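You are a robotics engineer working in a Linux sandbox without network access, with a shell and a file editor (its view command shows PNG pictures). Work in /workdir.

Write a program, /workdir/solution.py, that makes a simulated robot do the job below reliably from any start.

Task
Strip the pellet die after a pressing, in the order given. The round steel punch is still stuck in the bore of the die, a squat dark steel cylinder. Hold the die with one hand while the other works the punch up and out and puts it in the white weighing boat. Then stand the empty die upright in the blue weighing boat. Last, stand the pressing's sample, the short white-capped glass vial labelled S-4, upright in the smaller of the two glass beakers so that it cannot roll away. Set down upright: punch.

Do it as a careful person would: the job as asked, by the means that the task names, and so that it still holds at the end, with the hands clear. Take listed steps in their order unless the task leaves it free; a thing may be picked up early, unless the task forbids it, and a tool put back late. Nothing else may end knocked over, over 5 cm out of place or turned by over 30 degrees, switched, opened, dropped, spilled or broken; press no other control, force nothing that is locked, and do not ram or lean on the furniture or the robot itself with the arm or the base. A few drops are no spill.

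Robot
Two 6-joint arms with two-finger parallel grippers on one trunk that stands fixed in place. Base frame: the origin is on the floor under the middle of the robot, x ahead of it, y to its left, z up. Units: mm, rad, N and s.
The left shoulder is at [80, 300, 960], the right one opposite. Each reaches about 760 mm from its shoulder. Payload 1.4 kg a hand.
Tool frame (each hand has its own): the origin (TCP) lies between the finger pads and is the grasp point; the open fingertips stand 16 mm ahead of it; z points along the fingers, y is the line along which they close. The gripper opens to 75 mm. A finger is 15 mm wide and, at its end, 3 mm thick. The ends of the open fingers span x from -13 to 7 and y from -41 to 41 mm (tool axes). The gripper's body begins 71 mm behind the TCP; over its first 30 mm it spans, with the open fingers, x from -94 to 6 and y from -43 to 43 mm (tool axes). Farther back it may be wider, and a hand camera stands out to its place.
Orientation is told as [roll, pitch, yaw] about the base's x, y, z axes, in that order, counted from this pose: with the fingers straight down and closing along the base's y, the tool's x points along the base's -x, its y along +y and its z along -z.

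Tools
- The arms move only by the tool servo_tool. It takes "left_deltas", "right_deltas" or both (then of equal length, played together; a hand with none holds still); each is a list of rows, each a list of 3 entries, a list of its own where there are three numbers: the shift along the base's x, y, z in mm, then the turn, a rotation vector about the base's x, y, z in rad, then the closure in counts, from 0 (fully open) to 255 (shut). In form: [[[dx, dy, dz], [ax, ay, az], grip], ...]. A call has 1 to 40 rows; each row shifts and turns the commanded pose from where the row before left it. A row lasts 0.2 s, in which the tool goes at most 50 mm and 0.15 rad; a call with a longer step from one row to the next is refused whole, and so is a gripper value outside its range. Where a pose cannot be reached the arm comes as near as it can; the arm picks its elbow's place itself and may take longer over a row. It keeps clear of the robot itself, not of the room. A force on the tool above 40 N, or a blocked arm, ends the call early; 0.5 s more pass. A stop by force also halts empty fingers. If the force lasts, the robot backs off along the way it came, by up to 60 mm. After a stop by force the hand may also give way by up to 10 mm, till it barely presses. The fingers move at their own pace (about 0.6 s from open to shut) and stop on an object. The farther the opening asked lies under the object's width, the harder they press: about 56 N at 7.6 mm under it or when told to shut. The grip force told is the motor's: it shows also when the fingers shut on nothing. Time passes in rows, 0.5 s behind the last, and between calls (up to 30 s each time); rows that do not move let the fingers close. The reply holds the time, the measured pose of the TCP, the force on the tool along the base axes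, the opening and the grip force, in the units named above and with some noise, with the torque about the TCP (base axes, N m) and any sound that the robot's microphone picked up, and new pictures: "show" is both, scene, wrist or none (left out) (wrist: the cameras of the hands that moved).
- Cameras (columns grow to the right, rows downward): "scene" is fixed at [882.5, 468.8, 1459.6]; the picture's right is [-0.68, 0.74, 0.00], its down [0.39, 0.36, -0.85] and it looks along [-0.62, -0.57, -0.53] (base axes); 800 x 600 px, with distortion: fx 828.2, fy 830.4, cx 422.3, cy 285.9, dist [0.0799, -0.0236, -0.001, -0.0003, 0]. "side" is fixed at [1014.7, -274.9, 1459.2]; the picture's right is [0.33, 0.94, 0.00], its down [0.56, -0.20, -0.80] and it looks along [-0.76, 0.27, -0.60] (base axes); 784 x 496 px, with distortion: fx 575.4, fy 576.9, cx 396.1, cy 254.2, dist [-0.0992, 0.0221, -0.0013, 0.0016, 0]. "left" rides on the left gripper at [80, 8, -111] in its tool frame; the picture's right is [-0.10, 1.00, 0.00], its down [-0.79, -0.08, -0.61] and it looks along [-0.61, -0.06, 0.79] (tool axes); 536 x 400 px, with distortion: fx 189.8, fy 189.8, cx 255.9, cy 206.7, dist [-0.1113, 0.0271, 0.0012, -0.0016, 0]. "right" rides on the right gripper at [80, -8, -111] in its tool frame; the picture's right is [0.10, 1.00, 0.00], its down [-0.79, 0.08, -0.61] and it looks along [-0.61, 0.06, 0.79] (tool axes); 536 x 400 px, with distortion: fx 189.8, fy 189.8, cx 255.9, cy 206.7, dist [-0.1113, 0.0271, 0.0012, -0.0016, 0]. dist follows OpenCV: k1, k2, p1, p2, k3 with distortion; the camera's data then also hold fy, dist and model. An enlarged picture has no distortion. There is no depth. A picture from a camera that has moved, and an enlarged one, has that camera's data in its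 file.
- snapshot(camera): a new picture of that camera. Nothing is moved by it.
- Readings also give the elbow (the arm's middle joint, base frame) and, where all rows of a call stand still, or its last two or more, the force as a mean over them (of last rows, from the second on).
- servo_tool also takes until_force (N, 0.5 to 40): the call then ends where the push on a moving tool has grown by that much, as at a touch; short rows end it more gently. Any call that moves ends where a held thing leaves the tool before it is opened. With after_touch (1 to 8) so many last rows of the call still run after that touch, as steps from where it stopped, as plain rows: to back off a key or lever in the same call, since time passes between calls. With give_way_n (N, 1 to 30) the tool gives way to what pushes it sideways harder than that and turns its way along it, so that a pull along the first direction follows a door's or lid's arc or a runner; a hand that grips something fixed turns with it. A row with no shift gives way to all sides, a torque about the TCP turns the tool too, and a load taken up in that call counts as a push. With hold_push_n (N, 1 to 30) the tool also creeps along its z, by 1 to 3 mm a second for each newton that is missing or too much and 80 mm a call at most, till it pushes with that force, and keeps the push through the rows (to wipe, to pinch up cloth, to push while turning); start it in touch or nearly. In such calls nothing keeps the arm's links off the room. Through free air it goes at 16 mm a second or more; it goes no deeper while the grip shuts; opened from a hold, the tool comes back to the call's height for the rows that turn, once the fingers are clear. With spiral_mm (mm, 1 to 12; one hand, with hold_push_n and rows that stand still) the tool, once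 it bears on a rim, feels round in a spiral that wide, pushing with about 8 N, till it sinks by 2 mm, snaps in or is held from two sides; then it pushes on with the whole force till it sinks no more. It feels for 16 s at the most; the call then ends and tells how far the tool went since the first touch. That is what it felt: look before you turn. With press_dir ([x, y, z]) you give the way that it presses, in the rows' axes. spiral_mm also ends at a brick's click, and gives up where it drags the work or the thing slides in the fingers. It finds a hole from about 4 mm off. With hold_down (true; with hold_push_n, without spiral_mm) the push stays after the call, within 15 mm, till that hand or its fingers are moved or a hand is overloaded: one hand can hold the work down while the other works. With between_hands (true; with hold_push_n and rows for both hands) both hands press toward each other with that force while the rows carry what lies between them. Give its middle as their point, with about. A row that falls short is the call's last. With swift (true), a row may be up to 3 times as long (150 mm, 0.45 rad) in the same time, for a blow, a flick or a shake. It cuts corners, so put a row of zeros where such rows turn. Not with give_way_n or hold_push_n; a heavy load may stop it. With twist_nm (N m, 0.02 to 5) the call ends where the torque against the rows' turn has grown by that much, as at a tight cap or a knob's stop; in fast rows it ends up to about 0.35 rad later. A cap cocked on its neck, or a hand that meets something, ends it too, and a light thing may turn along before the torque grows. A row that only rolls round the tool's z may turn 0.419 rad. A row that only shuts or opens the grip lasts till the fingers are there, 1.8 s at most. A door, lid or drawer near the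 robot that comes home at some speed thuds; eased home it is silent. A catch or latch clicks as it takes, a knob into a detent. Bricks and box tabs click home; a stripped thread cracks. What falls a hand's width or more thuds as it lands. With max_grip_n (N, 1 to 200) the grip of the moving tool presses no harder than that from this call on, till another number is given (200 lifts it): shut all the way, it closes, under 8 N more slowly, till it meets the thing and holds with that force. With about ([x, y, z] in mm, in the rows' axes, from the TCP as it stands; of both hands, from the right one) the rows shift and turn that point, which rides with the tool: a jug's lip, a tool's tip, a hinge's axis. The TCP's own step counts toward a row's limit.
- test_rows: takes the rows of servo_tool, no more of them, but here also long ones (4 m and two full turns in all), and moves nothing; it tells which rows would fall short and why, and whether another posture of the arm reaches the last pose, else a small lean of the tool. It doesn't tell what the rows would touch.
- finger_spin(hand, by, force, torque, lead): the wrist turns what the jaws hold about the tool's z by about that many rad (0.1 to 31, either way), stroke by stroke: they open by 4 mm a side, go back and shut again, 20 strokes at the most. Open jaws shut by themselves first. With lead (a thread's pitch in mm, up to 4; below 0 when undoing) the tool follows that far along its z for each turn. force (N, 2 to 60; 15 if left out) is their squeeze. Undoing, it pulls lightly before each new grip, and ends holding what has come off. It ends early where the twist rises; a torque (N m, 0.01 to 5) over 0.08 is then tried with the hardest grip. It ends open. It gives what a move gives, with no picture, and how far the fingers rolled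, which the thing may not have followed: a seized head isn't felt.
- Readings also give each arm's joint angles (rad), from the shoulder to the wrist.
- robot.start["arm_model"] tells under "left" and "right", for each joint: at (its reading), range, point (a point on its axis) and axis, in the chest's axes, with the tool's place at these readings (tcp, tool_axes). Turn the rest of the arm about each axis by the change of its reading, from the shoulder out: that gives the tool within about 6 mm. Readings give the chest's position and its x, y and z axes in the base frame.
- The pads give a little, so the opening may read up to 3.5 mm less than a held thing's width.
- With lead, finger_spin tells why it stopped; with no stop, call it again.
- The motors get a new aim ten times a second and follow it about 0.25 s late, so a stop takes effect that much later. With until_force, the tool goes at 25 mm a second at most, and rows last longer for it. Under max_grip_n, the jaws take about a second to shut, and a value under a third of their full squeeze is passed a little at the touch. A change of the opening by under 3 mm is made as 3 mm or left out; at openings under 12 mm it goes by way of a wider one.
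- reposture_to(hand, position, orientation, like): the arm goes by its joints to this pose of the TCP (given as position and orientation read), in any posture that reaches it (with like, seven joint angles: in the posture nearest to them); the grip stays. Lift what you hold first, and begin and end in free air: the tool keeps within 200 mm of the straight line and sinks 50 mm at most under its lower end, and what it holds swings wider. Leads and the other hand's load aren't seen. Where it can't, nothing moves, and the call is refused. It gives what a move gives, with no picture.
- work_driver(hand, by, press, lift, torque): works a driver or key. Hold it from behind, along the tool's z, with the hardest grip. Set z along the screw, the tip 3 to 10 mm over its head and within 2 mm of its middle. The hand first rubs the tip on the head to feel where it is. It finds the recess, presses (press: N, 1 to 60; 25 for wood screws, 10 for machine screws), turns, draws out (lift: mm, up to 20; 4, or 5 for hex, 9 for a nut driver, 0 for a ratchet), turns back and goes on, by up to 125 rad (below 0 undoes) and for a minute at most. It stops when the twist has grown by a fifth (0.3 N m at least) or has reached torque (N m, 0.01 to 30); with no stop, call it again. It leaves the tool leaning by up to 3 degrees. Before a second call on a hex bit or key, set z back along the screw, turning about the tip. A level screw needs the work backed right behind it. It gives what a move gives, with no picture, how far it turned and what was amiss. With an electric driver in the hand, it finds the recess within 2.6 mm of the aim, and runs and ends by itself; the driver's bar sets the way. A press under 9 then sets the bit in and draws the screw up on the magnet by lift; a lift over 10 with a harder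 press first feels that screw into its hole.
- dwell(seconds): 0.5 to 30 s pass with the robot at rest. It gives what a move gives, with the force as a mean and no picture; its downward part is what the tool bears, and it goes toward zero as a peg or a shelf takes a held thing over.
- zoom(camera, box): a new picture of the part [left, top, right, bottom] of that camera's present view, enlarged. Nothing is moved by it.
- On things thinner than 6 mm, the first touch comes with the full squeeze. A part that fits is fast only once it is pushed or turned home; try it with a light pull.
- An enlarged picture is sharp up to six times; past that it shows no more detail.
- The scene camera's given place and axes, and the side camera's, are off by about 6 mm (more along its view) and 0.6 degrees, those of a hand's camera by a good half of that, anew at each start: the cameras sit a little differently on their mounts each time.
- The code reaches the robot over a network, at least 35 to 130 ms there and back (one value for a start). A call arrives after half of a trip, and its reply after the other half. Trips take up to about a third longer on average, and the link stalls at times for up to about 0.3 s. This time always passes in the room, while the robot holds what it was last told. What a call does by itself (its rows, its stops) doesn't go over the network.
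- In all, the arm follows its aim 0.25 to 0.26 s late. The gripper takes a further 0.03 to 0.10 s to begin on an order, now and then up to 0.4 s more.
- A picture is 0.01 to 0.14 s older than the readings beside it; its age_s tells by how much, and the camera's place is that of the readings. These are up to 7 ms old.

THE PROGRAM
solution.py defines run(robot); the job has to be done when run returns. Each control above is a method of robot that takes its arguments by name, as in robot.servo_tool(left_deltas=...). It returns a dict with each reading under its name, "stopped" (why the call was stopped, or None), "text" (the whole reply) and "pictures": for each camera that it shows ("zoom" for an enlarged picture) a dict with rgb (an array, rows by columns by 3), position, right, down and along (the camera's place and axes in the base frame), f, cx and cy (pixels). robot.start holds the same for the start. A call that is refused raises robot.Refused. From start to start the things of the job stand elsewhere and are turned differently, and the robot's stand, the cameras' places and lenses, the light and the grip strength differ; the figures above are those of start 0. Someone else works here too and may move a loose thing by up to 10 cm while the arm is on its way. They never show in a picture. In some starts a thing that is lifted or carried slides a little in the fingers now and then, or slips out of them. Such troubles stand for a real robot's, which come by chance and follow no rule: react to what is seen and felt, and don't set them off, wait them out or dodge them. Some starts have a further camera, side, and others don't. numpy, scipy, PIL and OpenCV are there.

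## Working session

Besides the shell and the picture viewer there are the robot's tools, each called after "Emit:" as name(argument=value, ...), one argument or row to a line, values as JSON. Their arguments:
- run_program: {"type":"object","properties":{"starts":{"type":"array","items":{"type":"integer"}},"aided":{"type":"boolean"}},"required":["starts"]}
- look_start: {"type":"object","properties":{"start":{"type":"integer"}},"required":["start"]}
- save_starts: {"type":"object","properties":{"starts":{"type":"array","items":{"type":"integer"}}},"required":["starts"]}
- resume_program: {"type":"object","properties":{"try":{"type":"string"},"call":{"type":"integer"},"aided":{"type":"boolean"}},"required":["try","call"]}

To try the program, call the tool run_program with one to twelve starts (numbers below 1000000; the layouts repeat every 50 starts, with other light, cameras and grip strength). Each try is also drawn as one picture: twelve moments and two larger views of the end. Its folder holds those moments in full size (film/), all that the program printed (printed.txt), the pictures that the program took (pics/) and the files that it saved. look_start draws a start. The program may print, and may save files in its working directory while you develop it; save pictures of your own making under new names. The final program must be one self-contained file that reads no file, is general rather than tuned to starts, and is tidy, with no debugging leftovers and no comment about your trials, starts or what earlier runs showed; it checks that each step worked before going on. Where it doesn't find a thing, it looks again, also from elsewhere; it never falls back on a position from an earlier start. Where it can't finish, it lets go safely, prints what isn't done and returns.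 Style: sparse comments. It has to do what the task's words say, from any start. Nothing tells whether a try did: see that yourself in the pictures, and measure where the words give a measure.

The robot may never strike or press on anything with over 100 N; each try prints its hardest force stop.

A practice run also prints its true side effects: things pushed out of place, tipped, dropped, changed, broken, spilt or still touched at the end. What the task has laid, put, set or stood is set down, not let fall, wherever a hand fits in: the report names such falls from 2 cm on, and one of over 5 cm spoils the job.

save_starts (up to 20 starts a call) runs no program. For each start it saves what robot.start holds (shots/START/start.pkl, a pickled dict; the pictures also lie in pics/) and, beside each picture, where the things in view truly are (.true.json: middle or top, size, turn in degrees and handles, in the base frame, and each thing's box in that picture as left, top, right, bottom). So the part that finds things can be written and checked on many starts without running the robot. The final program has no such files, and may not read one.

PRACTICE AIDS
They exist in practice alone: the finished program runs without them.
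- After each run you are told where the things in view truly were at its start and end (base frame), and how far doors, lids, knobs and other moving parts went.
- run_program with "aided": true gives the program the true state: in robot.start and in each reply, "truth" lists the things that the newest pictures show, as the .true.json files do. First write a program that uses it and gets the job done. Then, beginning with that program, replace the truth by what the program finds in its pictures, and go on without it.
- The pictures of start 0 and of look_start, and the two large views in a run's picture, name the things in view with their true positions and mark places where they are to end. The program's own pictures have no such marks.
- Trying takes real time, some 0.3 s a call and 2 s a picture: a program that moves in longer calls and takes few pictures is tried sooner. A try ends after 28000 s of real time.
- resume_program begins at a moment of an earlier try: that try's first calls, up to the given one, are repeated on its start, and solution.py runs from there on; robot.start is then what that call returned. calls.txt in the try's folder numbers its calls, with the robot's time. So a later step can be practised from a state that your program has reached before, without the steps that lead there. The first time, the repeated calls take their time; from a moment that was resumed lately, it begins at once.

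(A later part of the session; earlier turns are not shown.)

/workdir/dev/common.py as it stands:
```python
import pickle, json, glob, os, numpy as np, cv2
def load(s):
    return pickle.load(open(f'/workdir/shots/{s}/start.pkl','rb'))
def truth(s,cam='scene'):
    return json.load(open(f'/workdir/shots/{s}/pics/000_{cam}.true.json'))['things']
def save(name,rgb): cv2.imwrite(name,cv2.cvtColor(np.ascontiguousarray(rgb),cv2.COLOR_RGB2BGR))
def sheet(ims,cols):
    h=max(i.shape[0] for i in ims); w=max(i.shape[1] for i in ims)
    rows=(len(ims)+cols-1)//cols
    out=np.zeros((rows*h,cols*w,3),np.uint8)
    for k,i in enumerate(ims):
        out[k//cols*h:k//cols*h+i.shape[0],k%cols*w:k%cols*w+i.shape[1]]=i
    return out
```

```bash
cd /workdir/dev; cat > kin.py <<'E'
import numpy as np
from scipy.spatial.transform import Rotation as Rot
R0=np.diag([-1.,1,-1])
def Rz(a): return Rot.from_rotvec([0,0,a]).as_matrix()
def Ry(a): return Rot.from_rotvec([0,a,0]).as_matrix()
def orient(az,tilt): return Rz(az)@Ry(-tilt)@R0
SIDE={'left':1,'right':-1}
LO=np.array([-2.583,-1.536,0.24,-1.536,0.035,-2.059]); HI=np.array([3.019,2.059,3.054,1.536,3.107,2.059])
def ik(hand,p,R):
    s=SIDE[hand]
    W=np.asarray(p,float)+R@[-44,0,-166.3]-[60,300*s,960]
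    az=np.arctan2(W[1],W[0]); r=np.hypot(W[0],W[1])-20; h=W[2]
    Rl=Rz(-az)@R; z=Rl[:,2]
    a=np.arctan2(z[0],z[2])%(2*np.pi)
    b=np.arcsin(np.clip(z[1],-1,1))
    r-=74*np.sin(a); h-=74*np.cos(a)
    D=np.hypot(r,h)
    c=(D*D-264**2-252.25**2)/(2*264*252.25)
    if abs(c)>1: return None
    e=np.arccos(c)
    q1=np.arctan2(r,h)-np.arctan2(252.25*np.sin(e),264+252.25*c)
    q3=e+0.2402
    q4=a-q1-q3
    x0=np.array([np.cos(a),0,-np.sin(a)])
    q6=np.arctan2(np.cross(x0,Rl[:,0])@z,x0@Rl[:,0])
    return np.array([-s*az,q1,q3,q4,np.pi/2+s*b,-s*q6])
def margin(hand,p,R):
    q=ik(hand,p,R)
    if q is None: return -1
    return min((q-LO).min(),(HI-q).min())
if __name__=='__main__':
    from common import *
    from kin0 import fk
    np.set_printoptions(precision=3,suppress=True)
    d=load(0)
    for h in SIDE:
        m=d['arm_model'][h]
        q=[0.3,0.5,0,1.4,0.7,1.1,0.9]
        p,R=fk(m,q); print(ik(h,p+[0,0,960],R))
    print('max radius by tilt/z (radial azimuth)')
    for z in (880,900,915,930,960,1000,1030):
        print(z,[(t,max([r for r in range(200,800,5) if margin('right',[60+r,-300,z],orient(0,np.radians(t)))>0.06],default=0)) for t in (-20,0,5,10,15,20,25,30,40,50,60)])
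E
python3 kin.py
```

```text
[0.3 0.5 1.4 0.7 1.1 0.9]
[0.3 0.5 1.4 0.7 1.1 0.9]
max radius by tilt/z (radial azimuth)
880 [(-20, 330), (0, 455), (5, 480), (10, 505), (15, 525), (20, 550), (25, 570), (30, 595), (40, 635), (50, 680), (60, 715)]
900 [(-20, 310), (0, 445), (5, 475), (10, 500), (15, 520), (20, 540), (25, 565), (30, 585), (40, 630), (50, 675), (60, 710)]
915 [(-20, 290), (0, 435), (5, 465), (10, 490), (15, 515), (20, 535), (25, 560), (30, 580), (40, 625), (50, 670), (60, 705)]
930 [(-20, 265), (0, 420), (5, 455), (10, 480), (15, 505), (20, 530), (25, 550), (30, 575), (40, 620), (50, 665), (60, 705)]
960 [(-20, 0), (0, 390), (5, 430), (10, 460), (15, 490), (20, 515), (25, 540), (30, 560), (40, 610), (50, 655), (60, 695)]
1000 [(-20, 0), (0, 325), (5, 380), (10, 420), (15, 460), (20, 490), (25, 515), (30, 540), (40, 590), (50, 635), (60, 680)]
1030 [(-20, 0), (0, 0), (5, 310), (10, 375), (15, 425), (20, 460), (25, 495), (30, 520), (40, 570), (50, 620), (60, 665)]
```

```bash
cd /workdir/dev; cat >> common.py <<'E'
def layout(s):
    t=truth(s); o={}
    b=[x for x in t if x['name']=='weighing boat']
    o['white'],o['blue']=b[0],b[1]
    for n,k in (('pellet die','die'),('die punch','punch'),('small beaker','beaker')):
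        o[k]=[x for x in t if x['name']==n][0]
    o['vial']=[x for x in t if x['name']=='vial'][0]
    return o
E
python3 -c "
from common import *
import matplotlib
" ; python3 -c "
from common import *
im=np.full((1000,1400,3),255,np.uint8)
for s in range(40):
    o=layout(s); c={k:np.array(v['centre'][:2]) for k,v in o.items()}
    L=np.array([60,300]);R=np.array([60,-300])
    r=lambda k,b:int(np.linalg.norm(c[k]-b))
    print(s,'die',r('die',L),r('die',R),'white',r('white',L),r('white',R),'blue',r('blue',L),r('blue',R),'beaker',r('beaker',R),'vial',r('vial',R),' rel',{k:(c[k]-c['die']).astype(int).tolist() for k in ('white','blue','beaker')})
    for k,col,rad in (('white',(120,120,120),35),('blue',(0,0,255),35),('beaker',(0,160,0),28),('vial',(255,0,0),13),('die',(0,0,0),26)):
        p=c[k]-c['die']; cv2.circle(im,(int(700-p[1]*1.8),int(600-p[0]*1.8)),int(rad*1.8),col,1)
save('a.png',im)
"; python3 -c "
from common import *
import collections
n=collections.Counter()
for s in range(40):
    d=np.array(layout(s)['die']['centre'])
    for cam in ('scene','side','left','right'):
        for x in truth(s,cam):
            if x['name'] not in ('weighing boat','small beaker'): n[(x['name'],tuple((np.array(x['centre'])-d*[1,1,0]).astype(int).tolist()),tuple(x.get('size',[])))]+=1
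for k,v in n.items(): print(k,v)
"
```

```text
0 die 524 463 white 425 597 blue 647 558 beaker 442 vial 353  rel {'white': [7, 196], 'blue': [127, -39], 'beaker': [40, -146]}
1 die 532 532 white 523 745 blue 679 566 beaker 514 vial 412  rel {'white': [79, 235], 'blue': [96, -118], 'beaker': [73, -339]}
2 die 532 532 white 484 607 blue 617 499 beaker 553 vial 412  rel {'white': [7, 112], 'blue': [22, -110], 'beaker': [111, -249]}
3 die 487 422 white 423 653 blue 553 485 beaker 434 vial 304  rel {'white': [73, 257], 'blue': [81, -9], 'beaker': [73, -114]}
4 die 422 487 white 344 622 blue 615 515 beaker 334 vial 335  rel {'white': [-4, 174], 'blue': [133, -144], 'beaker': [-17, -263]}
5 die 506 562 white 473 674 blue 618 660 beaker 501 vial 427  rel {'white': [21, 142], 'blue': [123, -5], 'beaker': [58, -293]}
6 die 492 492 white 468 660 blue 653 584 beaker 475 vial 364  rel {'white': [63, 180], 'blue': [148, -71], 'beaker': [84, -336]}
7 die 506 562 white 493 716 blue 614 696 beaker 506 vial 427  rel {'white': [48, 174], 'blue': [137, 40], 'beaker': [62, -281]}
8 die 532 532 white 414 608 blue 605 680 beaker 506 vial 412  rel {'white': [-48, 165], 'blue': [124, 80], 'beaker': [51, -177]}
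9 die 492 492 white 356 580 blue 647 574 beaker 430 vial 364  rel {'white': [-56, 175], 'blue': [138, -74], 'beaker': [39, -332]}
10 die 524 463 white 568 589 blue 657 502 beaker 460 vial 353  rel {'white': [105, 70], 'blue': [90, -100], 'beaker': [70, -245]}
11 die 492 492 white 321 669 blue 643 496 beaker 512 vial 364  rel {'white': [-69, 288], 'blue': [80, -140], 'beaker': [122, -281]}
12 die 562 506 white 382 625 blue 671 629 beaker 531 vial 403  rel {'white': [-70, 254], 'blue': [136, 5], 'beaker': [85, -170]}
13 die 524 463 white 338 552 blue 627 517 beaker 463 vial 353  rel {'white': [-82, 209], 'blue': [89, -55], 'beaker': [73, -226]}
14 die 524 463 white 345 573 blue 636 522 beaker 475 vial 353  rel {'white': [-68, 225], 'blue': [97, -60], 'beaker': [82, -196]}
15 die 562 506 white 375 661 blue 597 625 beaker 545 vial 403  rel {'white': [-68, 297], 'blue': [92, 79], 'beaker': [96, -150]}
16 die 463 524 white 434 720 blue 550 692 beaker 488 vial 380  rel {'white': [44, 225], 'blue': [139, 97], 'beaker': [35, -109]}
17 die 492 492 white 445 694 blue 568 651 beaker 429 vial 364  rel {'white': [51, 237], 'blue': [136, 84], 'beaker': [4, -128]}
18 die 562 506 white 444 724 blue 659 645 beaker 465 vial 403  rel {'white': [4, 322], 'blue': [139, 35], 'beaker': [8, -123]}
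19 die 463 524 white 449 722 blue 671 570 beaker 446 vial 380  rel {'white': [58, 217], 'blue': [146, -154], 'beaker': [54, -307]}
20 die 463 524 white 448 802 blue 554 657 beaker 420 vial 380  rel {'white': [53, 319], 'blue': [129, 54], 'beaker': [29, -321]}
21 die 492 492 white 456 677 blue 582 634 beaker 502 vial 364  rel {'white': [57, 209], 'blue': [137, 53], 'beaker': [111, -263]}
22 die 506 562 white 476 797 blue 632 669 beaker 449 vial 427  rel {'white': [35, 290], 'blue': [137, -10], 'beaker': [8, -312]}
23 die 463 524 white 385 563 blue 564 510 beaker 484 vial 380  rel {'white': [-39, 91], 'blue': [54, -99], 'beaker': [93, -309]}
24 die 532 532 white 545 795 blue 571 662 beaker 501 vial 412  rel {'white': [105, 280], 'blue': [93, 93], 'beaker': [59, -254]}
25 die 524 463 white 335 644 blue 592 597 beaker 449 vial 353  rel {'white': [-58, 302], 'blue': [124, 55], 'beaker': [52, -329]}
26 die 532 532 white 458 603 blue 604 641 beaker 530 vial 412  rel {'white': [-15, 129], 'blue': [105, 39], 'beaker': [87, -243]}
27 die 487 422 white 500 556 blue 608 394 beaker 461 vial 304  rel {'white': [93, 99], 'blue': [35, -129], 'beaker': [119, -301]}
28 die 487 422 white 344 661 blue 601 500 beaker 405 vial 304  rel {'white': [3, 316], 'blue': [116, -43], 'beaker': [55, -159]}
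29 die 492 492 white 449 764 blue 553 597 beaker 464 vial 364  rel {'white': [59, 319], 'blue': [100, 42], 'beaker': [74, -316]}
30 die 562 506 white 532 752 blue 704 589 beaker 486 vial 403  rel {'white': [89, 285], 'blue': [123, -74], 'beaker': [17, -84]}
31 die 487 422 white 371 561 blue 559 534 beaker 381 vial 304  rel {'white': [-1, 198], 'blue': [117, 27], 'beaker': [41, -241]}
32 die 492 492 white 323 581 blue 554 639 beaker 476 vial 364  rel {'white': [-84, 194], 'blue': [121, 84], 'beaker': [86, -293]}
33 die 492 492 white 391 655 blue 595 551 beaker 541 vial 364  rel {'white': [-5, 230], 'blue': [97, -42], 'beaker': [127, -140]}
34 die 506 562 white 427 610 blue 587 652 beaker 553 vial 427  rel {'white': [-37, 108], 'blue': [99, 17], 'beaker': [53, -98]}
35 die 532 532 white 513 695 blue 622 604 beaker 491 vial 412  rel {'white': [60, 184], 'blue': [95, -19], 'beaker': [36, -177]}
36 die 524 463 white 470 644 blue 685 565 beaker 392 vial 353  rel {'white': [60, 211], 'blue': [148, -75], 'beaker': [-14, -138]}
37 die 524 463 white 391 587 blue 614 540 beaker 466 vial 353  rel {'white': [-24, 210], 'blue': [100, -21], 'beaker': [76, -243]}
38 die 506 562 white 428 667 blue 665 647 beaker 514 vial 427  rel {'white': [-19, 168], 'blue': [144, -70], 'beaker': [18, -115]}
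39 die 492 492 white 487 676 blue 546 614 beaker 554 vial 364  rel {'white': [83, 184], 'blue': [104, 66], 'beaker': [121, -86]}
('pellet die', (0, 0, 880), (52.0, 52.0, 40.0)) 160
('die punch', (0, 0, 893), (34.0, 34.0, 51.0)) 160
('vial', (-40, -200, 890), (27.0, 27.0, 60.0)) 160
('vial cap', (-40, -200, 917), (24.0, 24.0, 12.0)) 160
('tall vial', (200, 450, 908), (27.0, 27.0, 96.0)) 160
('vial cap', (200, 450, 953), (24.0, 24.0, 12.0)) 156
('teaspoon', (190, 230, 867), (140.0, 29.0, 14.0)) 160
('stirring rod', (180, -350, 863), (250.0, 7.0, 7.0)) 160
('tall vial', (200, 627, 911), (27.0, 27.0, 96.0)) 112
('vial cap', (200, 627, 956), (24.0, 24.0, 12.0)) 68
('balance tare button', (302, 200, 917), ()) 148
('vial', (200, 658, 893), (27.0, 27.0, 60.0)) 52
('vial cap', (200, 658, 920), (24.0, 24.0, 12.0)) 48
('pellet press power button', (280, -405, 955), ()) 96
('pellet press release button', (307, -405, 976), ()) 76
('top bench unit drawer', (150, -600, 688), ()) 56
('pellet press start button', (335, -405, 998), ()) 20
('vortex mixer', (267, -570, 897), (128.0, 133.0, 75.0)) 48
('mixer cup', (270, -570, 942), ()) 16
('pellet press guard door', (361, -329, 1100), ()) 4
('magnetic stir bar', (191, -690, 864), (25.0, 8.0, 8.0)) 8Traceback (most recent call last):
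  File "<string>", line 3, in <module>
    import matplotlib
ModuleNotFoundError: No module named 'matplotlib'
```

View /workdir/dev/a.png

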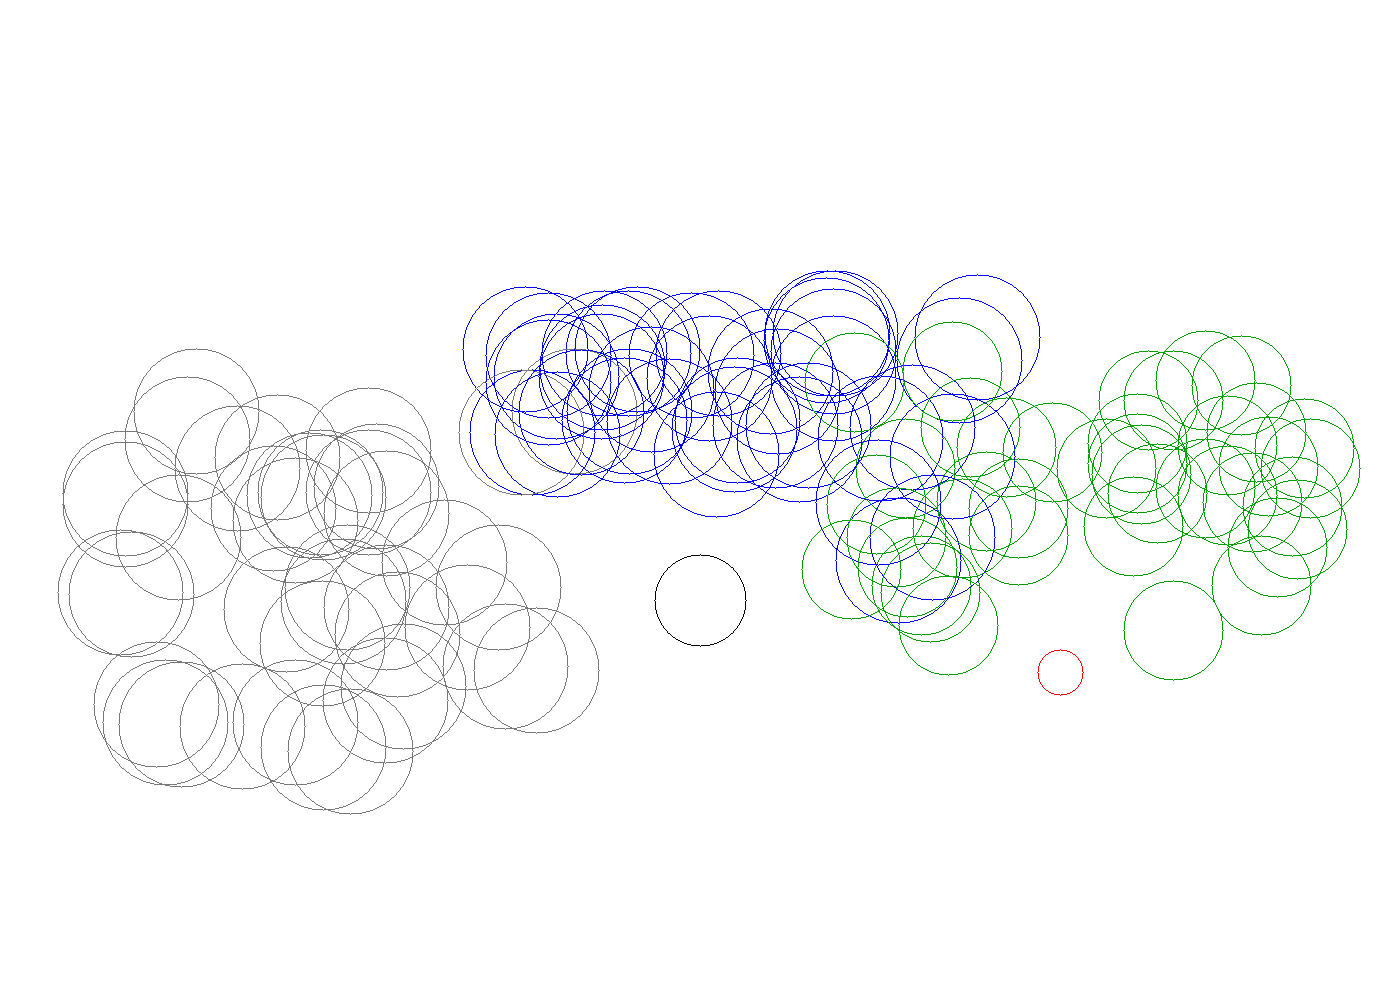

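```bash
cd /workdir/dev; cat > lib0.py <<'E'
import numpy as np, pickle
from scipy.spatial.transform import Rotation as Rot
from kin import *
np.set_printoptions(precision=2,suppress=True,linewidth=200)
def rpy(o): return Rot.from_euler('xyz',o).as_matrix()@R0
def rv(R): return Rot.from_matrix(R).as_rotvec()
class Bot:
    def __init__(s,robot):
        s.r=robot; s.st=robot.start; s.log=[]; s.grip={'left':0,'right':0}; s.truth=robot.start.get('truth')
    def pose(s,h): return np.array(s.st[h+'_position']),rpy(s.st[h+'_orientation'])
    def upd(s,r):
        if 'left_position' in r: s.st=r
        if r.get('truth'): s.truth=r['truth']
        if r['stopped']: print('STOPPED',r['stopped'])
        return r
    def rows(s,h,p,R,n):
        p0,Ra=s.pose(h)
        return [[((np.array(p)-p0)/n).tolist(),(rv(R@Ra.T)/n).tolist(),s.grip[h]]]*n
    def move(s,step=25,ang=0.1,hold=1,**t):
        kw={k:t.pop(k) for k in list(t) if k not in SIDE}
        n=1
        for h,(p,R) in t.items():
            p0,Ra=s.pose(h)
            n=max(n,int(np.ceil(np.linalg.norm(p-p0)/step)),int(np.ceil(np.linalg.norm(rv(R@Ra.T))/ang)))
        a={h+'_deltas':s.rows(h,p,R,n)+[[[0,0,0],[0,0,0],s.grip[h]]]*hold for h,(p,R) in t.items()}
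        r=s.upd(s.r.servo_tool(**a,**kw))
        for h,(p,R) in t.items():
            p0,Ra=s.pose(h); print('  move',h,'t',r['clock'],'err',p0-p,np.degrees(rv(Ra@R.T)),'F',r[h+'_force'],'w',r[h+'_width'])
        return r
    def setgrip(s,h,g,n=1,**kw):
        s.grip[h]=g
        r=s.upd(s.r.servo_tool(**{h+'_deltas':[[[0,0,0],[0,0,0],g]]*n},**kw))
        print('  grip',h,g,r[h+'_width'],r[h+'_gripper_force'],r[h+'_position'],r[h+'_force'])
    def thing(s,name,k=0): return [x for x in s.truth if x['name']==name][k]
    def snap(s,cam,tag='',box=None):
        r=s.r.snapshot(camera=cam) if box is None else s.r.zoom(camera=cam,box=[int(b) for b in box])
        s.upd(r)
        pic=list(r['pictures'].values())[0]
        s.log.append(dict(tag=tag,cam=cam,pic=pic,truth=r.get('truth'),st={k:v for k,v in s.st.items() if k not in('pictures','truth')}))
        return pic
    def dump(s): pickle.dump(s.log,open('log.pkl','wb'))
def project(pic,P):
    d=np.atleast_2d(P)-pic['position']; x=d@pic['right']; y=d@pic['down']; z=d@pic['along']
    x=x/z;y=y/z
    if 'dist' in pic:
        k1,k2,p1,p2,k3=pic['dist']; r2=x*x+y*y; g=1+k1*r2+k2*r2*r2
        x,y=x*g+2*p1*x*y+p2*(r2+2*x*x),y*g+p1*(r2+2*y*y)+2*p2*x*y
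    return np.c_[pic['f']*x+pic['cx'],pic.get('fy',pic['f'])*y+pic['cy']]
E
cd ..; cat > solution.py <<'E'
import sys; sys.path.insert(0,'/workdir/dev')
from lib0 import *
D=np.radians
def run(robot):
    b=Bot(robot)
    die=np.array(b.thing('pellet die')['centre'])
    pl,Rl=b.pose('left'); pr,Rr=b.pose('right')
    b.move(left=(pl+[0,0,100],orient(0,D(10))),right=(pr+[0,0,100],orient(0,D(10))))
    b.move(left=(np.array([400,250,1030]),orient(D(-20),D(45))),right=(np.array([400,-250,1030]),orient(D(20),D(45))))
    for h in SIDE:
        b.snap(h,'high')
    b.snap('scene','high')
    # clearance probing
    for t1,t2 in ((52,62),(50,50),(52,70),(45,60)):
      for a1,a2 in ((40,-40),(40,-60),(40,-80),(40,-100),(60,-100),(80,-100)):
        R1=orient(D(a1),D(t1)); R2=orient(D(a2),D(t2))
        p1=die+[0,0,0]; p2=die+[0,0,33]
        q1=p1-R1[:,2]*80+[0,0,60]; q2=p2-R2[:,2]*80+[0,0,60]
        L=b.rows('left',q2,R2,1)+[[(p2-q2).tolist(),[0,0,0],0]]
        Rr=b.rows('right',q1,R1,1)+[[(p1-q1).tolist(),[0,0,0],0]]
        r=robot.test_rows(left_deltas=L,right_deltas=Rr)
        print(t1,t2,a1,a2,round(margin('right',p1,R1),2),round(margin('left',p2,R2),2),r['text'])
    for h,az,t,z in (('right',25,50,0),('left',-70,60,33)):
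        R=orient(D(az),D(t)); p=die+[0,0,z]
        home=b.pose(h)
        b.move(**{h:(p-R[:,2]*70+[0,0,70],R)})
        for back in (100,70,40):
            q=p-R[:,2]*back
            for i in range(3): b.move(**{h:(q,R)})
            pic=b.snap(h,f'back{back}')
            u=project(pic,die+[0,0,10])[0]
            b.snap(h,f'back{back}z',[u[0]-80,u[1]-60,u[0]+80,u[1]+60])
        for c in ('scene','side'):
            u=project(robot.start['pictures'][c],q-R[:,2]*60)[0]
            b.snap(c,'hand',[u[0]-160,u[1]-120,u[0]+160,u[1]+120])
        b.move(**{h:(p-R[:,2]*70+[0,0,70],R)})
        b.move(**{h:home})
    b.dump()
E
```

```text
(no output)
```

Emit:
run_program(
  starts=[6],
  aided=true,
)

```text
start 6: the program ran to its end; ended at 40 s after 69 calls; force stops 0; side effects: none; picture: runs/004_start6/film.png
truly, at the start (base frame, mm): pellet die middle [450.0, 0.0, 880.0], turned -90.0 degrees; die punch middle [450.0, 0.0, 893.0], turned -90.0 degrees; weighing boat middle [513.0, 180.0, 870.0], turned -166.0 degrees; weighing boat middle [598.0, -71.0, 870.0], turned 36.0 degrees; vial middle [410.0, -200.0, 890.0], turned -90.0 degrees; small beaker middle [534.0, -336.0, 898.0], turned -96.0 degrees; vial cap middle [410.0, -200.0, 917.0], turned -90.0 degrees; stirring rod middle [630.0, -350.0, 863.0], turned -88.0 degrees; teaspoon middle [640.0, 230.0, 867.0], turned -86.0 degrees; tall vial middle [650.0, 450.0, 908.0], turned -90.0 degrees; vial cap middle [650.0, 450.0, 953.0], turned -90.0 degrees; pellet press power button middle [730.0, -405.0, 955.0], slid to -0.0 (shut 0.0, open 2.0); balance tare button middle [752.0, 200.0, 917.0], slid to -0.0 (shut 0.0, open 2.0); pellet press release button middle [757.0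, -405.0, 976.0], slid to -0.0 (shut 0.0, open 2.0); tall vial middle [650.0, 627.0, 911.0], turned -80.0 degrees; pellet press start button middle [785.0, -405.0, 998.0], slid to -0.0 (shut 0.0, open 2.0)
truly, at the end (base frame, mm): pellet die middle [450.0, 0.0, 880.0], turned -90.0 degrees; die punch middle [450.0, 0.0, 893.0], turned -90.0 degrees; weighing boat middle [513.0, 180.0, 870.0], turned -166.0 degrees; weighing boat middle [598.0, -71.0, 870.0], turned 36.0 degrees; vial middle [410.0, -200.0, 890.0], turned -90.0 degrees; small beaker middle [534.0, -336.0, 898.0], turned -96.0 degrees; vial cap middle [410.0, -200.0, 917.0], turned -90.0 degrees; stirring rod middle [630.0, -350.0, 863.0], turned -88.0 degrees; teaspoon middle [640.0, 230.0, 867.0], turned -86.0 degrees; vial cap middle [650.0, 450.0, 953.0], turned -90.0 degrees; tall vial middle [650.0, 450.0, 908.0], turned -90.0 degrees; pellet press power button middle [730.0, -405.0, 955.0], slid to -0.0 (shut 0.0, open 2.0); balance tare button middle [752.0, 200.0, 917.0], slid to -0.0 (shut 0.0, open 2.0); pellet press release button middle [757.0, -405.0, 976.0], slid to -0.0 (shut 0.0, open 2.0); pellet press start button middle [785.0, -405.0, 998.0], slid to -0.0 (shut 0.0, open 2.0); pellet press guard door middle [811.0, -329.0, 1100.0], turned to 0.0 degrees (shut 0.0, open 115.0)
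truly, parts that move: pellet press power button slides from 0 (shut) to 2 (open) mm: -0 at the start, -0 to -0 on the way, -0 at the end; balance tare button slides from 0 (shut) to 2 (open) mm: -0 at the start, -0 to -0 on the way, -0 at the end; pellet press release button slides from 0 (shut) to 2 (open) mm: -0 at the start, -0 to -0 on the way, -0 at the end; pellet press start button slides from 0 (shut) to 2 (open) mm: -0 at the start, -0 to -0 on the way, -0 at the end; pellet press guard door turns from 0 (shut) to 115 (open) degrees: 0 at the start, 0 to 0 on the way, 0 at the end
45 60 40 -60 1.19 1.02 right hand would fall short: row 2 (row 2: the arm would meet the other arm; short by 22.0 mm and 0.0 rad; another posture of the arm reaches the last pose)
45 60 40 -80 1.19 0.76 every row is in reach
45 60 40 -100 1.19 0.54 every row is in reach
45 60 60 -100 1.21 0.54 every row is in reach
45 60 80 -100 0.96 0.54 every row is in reach
  move right t 8.2 err [-1.3  -2.54 -2.4 ] [-0.08  0.    1.04] F [-3.0, -3.5, -0.5] w 75.1
  move right t 9.6 err [1.83 3.07 0.22] [-0.51  0.05  0.14] F [5.2, 3.5, 1.3] w 75.1
  move right t 10.5 err [-0.17 -0.33  0.42] [-0.26  0.11 -0.01] F [2.6, 3.3, 0.6] w 75.1
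  move right t 11.5 err [0.33 1.57 0.02] [ 0.52 -0.35 -0.2 ] F [2.9, 2.2, 0.5] w 75.1
  move right t 12.8 err [-3.2  -3.54  1.3 ] [ 0.2   0.01 -0.49] F [-2.6, -0.6, 0.4] w 75.1
  move right t 13.8 err [0.8  0.06 0.4 ] [-0.2  -0.18  0.19] F [-3.2, -2.8, -0.1] w 75.1
  move right t 14.7 err [0.6  0.36 0.4 ] [-0.13 -0.15  0.28] F [-2.3, -2.7, 1.1] w 75.1
  move right t 16.0 err [-2.73  0.25 -0.11] [ 0.21  0.33 -0.03] F [-3.0, -1.8, -0.2] w 75.1
  move right t 17.0 err [-0.93  0.85 -1.11] [ 0.24  0.09 -0.06] F [-2.8, -1.9, 0.4] w 75.1
  move right t 17.9 err [2.47 1.45 2.99] [ 0.39 -0.41 -0.09] F [-3.1, -2.9, 0.0] w 75.1
  move right t 19.8 err [ 1.7   1.46 -9.6 ] [-0.74  0.51  0.49] F [0.1, -0.8, -3.1] w 75.1
  move right t 22.5 err [ 2.4 -2.1  4.1] [ 0.2  -0.36 -0.66] F [1.4, 1.1, -2.4] w 75.1
  move left t 25.3 err [-1.97  1.83 -2.9 ] [0.14 0.64 0.36] F [-3.1, 2.1, -1.6] w 75.1
  move left t 26.6 err [ 2.52 -4.68  4.3 ] [-0.25 -0.81 -0.31] F [4.0, -0.9, 2.1] w 75.1
  move left t 27.6 err [ 1.52 -0.58 -0.3 ] [-0.26 -0.25  0.06] F [1.1, -1.0, 1.7] w 75.1
  move left t 28.6 err [-0.88  1.82 -3.4 ] [ 0.28  0.44 -0.16] F [-0.8, -0.4, 0.0] w 75.1
  move left t 29.9 err [-5.17  1.73  1.1 ] [-0.09  0.27 -0.4 ] F [-3.8, 1.1, -0.2] w 75.1
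  move left t 30.8 err [ 1.53 -0.47  1.7 ] [-0.52 -0.55 -0.22] F [-2.6, 0.9, 0.3] w 75.1
  move left t 31.8 err [ 1.53 -0.07  0.8 ] [ 0.04 -0.41  0.05] F [-2.4, 0.8, -0.3] w 75.1
  move left t 33.1 err [-2.65  1.65 -1.4 ] [ 0.41  0.58 -0.02] F [-4.3, 2.1, 0.8] w 75.1
  move left t 34.0 err [ 2.55 -0.95  2.1 ] [-0.12 -0.32  0.26] F [-2.7, 2.2, 0.3] w 75.1
  move left t 35.0 err [ 2.95 -0.55  2.  ] [-0.1  -0.37  0.24] F [-0.5, 0.7, 0.1] w 75.1
  move left t 37.0 err [ -0.07  -0.97 -12.3 ] [0.25 1.3  0.18] F [-0.6, -1.1, -2.2] w 75.1
  move left t 39.8 err [ 0.3 -0.6  7.2] [ 0.3  -0.23 -1.12] F [0.4, -1.5, -0.5] w 75.1
```

```bash
cd /workdir; head -34 runs/004_start6/printed.txt | cut -c1-260; cd dev; python3 -c "
from common import *
L=pickle.load(open('/workdir/runs/004_start6/log.pkl','rb'))
print([(e['tag'],e['cam']) for e in L])
save('a.png',sheet([e['pic']['rgb'] for e in L if e['cam'] in('left','right')],4))
save('b.png',sheet([e['pic']['rgb'] for e in L if e['cam'] not in('left','right')],3))
"
```

```text
  move left t 1.6 err [-2.6 -1.6 -5.2] [-0.4   0.49 -0.07] F [1.5, 0.8, -1.2] w 75.1
  move right t 1.6 err [-0.6  0.2 -6. ] [0.28 1.01 0.28] F [-0.5, -0.2, -2.4] w 75.1
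  move left t 4.0 err [2.5 2.6 5.4] [ 0.12 -0.26  0.72] F [2.5, -0.4, 1.6] w 75.1
  move right t 4.0 err [ 0.7 -1.7  5.5] [ 0.2  -0.57 -1.26] F [1.7, 0.6, 2.9] w 75.1
52 62 40 -40 1.04 0.91 right hand would fall short: row 2 (row 2: the arm would meet the other arm; short by 9.0 mm and 0.0 rad; another posture of the arm reaches the last pose)
52 62 40 -60 1.04 0.98 every row is in reach
52 62 40 -80 1.04 0.73 every row is in reach
52 62 40 -100 1.04 0.5 every row is in reach
52 62 60 -100 1.11 0.5 every row is in reach
52 62 80 -100 0.87 0.5 every row is in reach
50 50 40 -40 1.08 1.14 right hand would fall short: row 2 (row 2: the arm would meet the other arm; short by 17.0 mm and 0.0 rad; another posture of the arm reaches the last pose)
50 50 40 -60 1.08 1.17 right hand would fall short: row 2 (row 2: the arm would meet the other arm; short by 17.0 mm and 0.0 rad; another posture of the arm reaches the last pose)
50 50 40 -80 1.08 0.89 every row is in reach
50 50 40 -100 1.08 0.71 every row is in reach
50 50 60 -100 1.15 0.71 every row is in reach
50 50 80 -100 0.89 0.71 every row is in reach
52 70 40 -40 1.04 0.78 right hand would fall short: row 2 (row 2: the arm would meet the other arm; short by 9.0 mm and 0.0 rad; another posture of the arm reaches the last pose)
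52 70 40 -60 1.04 0.86 every row is in reach
52 70 40 -80 1.04 0.64 every row is in reach
52 70 40 -100 1.04 0.36 every row is in reach
52 70 60 -100 1.11 0.36 every row is in reach
52 70 80 -100 0.87 0.36 every row is in reach
45 60 40 -40 1.19 0.95 right hand would fall short: row 2 (row 2: the arm would meet the other arm; short by 42.0 mm and 0.0 rad; another posture of the arm reaches the last pose)
45 60 40 -60 1.19 1.02 right hand would fall short: row 2 (row 2: the arm would meet the other arm; short by 22.0 mm and 0.0 rad; another posture of the arm reaches the last pose)
45 60 40 -80 1.19 0.76 every row is in reach
45 60 40 -100 1.19 0.54 every row is in reach
45 60 60 -100 1.21 0.54 every row is in reach
45 60 80 -100 0.96 0.54 every row is in reach
  move right t 8.2 err [-1.3  -2.54 -2.4 ] [-0.08  0.    1.04] F [-3.0, -3.5, -0.5] w 75.1
  move right t 9.6 err [1.83 3.07 0.22] [-0.51  0.05  0.14] F [5.2, 3.5, 1.3] w 75.1
  move right t 10.5 err [-0.17 -0.33  0.42] [-0.26  0.11 -0.01] F [2.6, 3.3, 0.6] w 75.1
  move right t 11.5 err [0.33 1.57 0.02] [ 0.52 -0.35 -0.2 ] F [2.9, 2.2, 0.5] w 75.1
  move right t 12.8 err [-3.2  -3.54  1.3 ] [ 0.2   0.01 -0.49] F [-2.6, -0.6, 0.4] w 75.1
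  move right t 13.8 err [0.8  0.06 0.4 ] [-0.2  -0.18  0.19] F [-3.2, -2.8, -0.1] w 75.1
[('high', 'left'), ('high', 'right'), ('high', 'scene'), ('back100', 'right'), ('back100z', 'right'), ('back70', 'right'), ('back70z', 'right'), ('back40', 'right'), ('back40z', 'right'), ('hand', 'scene'), ('hand', 'side'), ('back100', 'left'), ('back100z', 'left'), ('back70', 'left'), ('back70z', 'left'), ('back40', 'left'), ('back40z', 'left'), ('hand', 'scene'), ('hand', 'side')]
```

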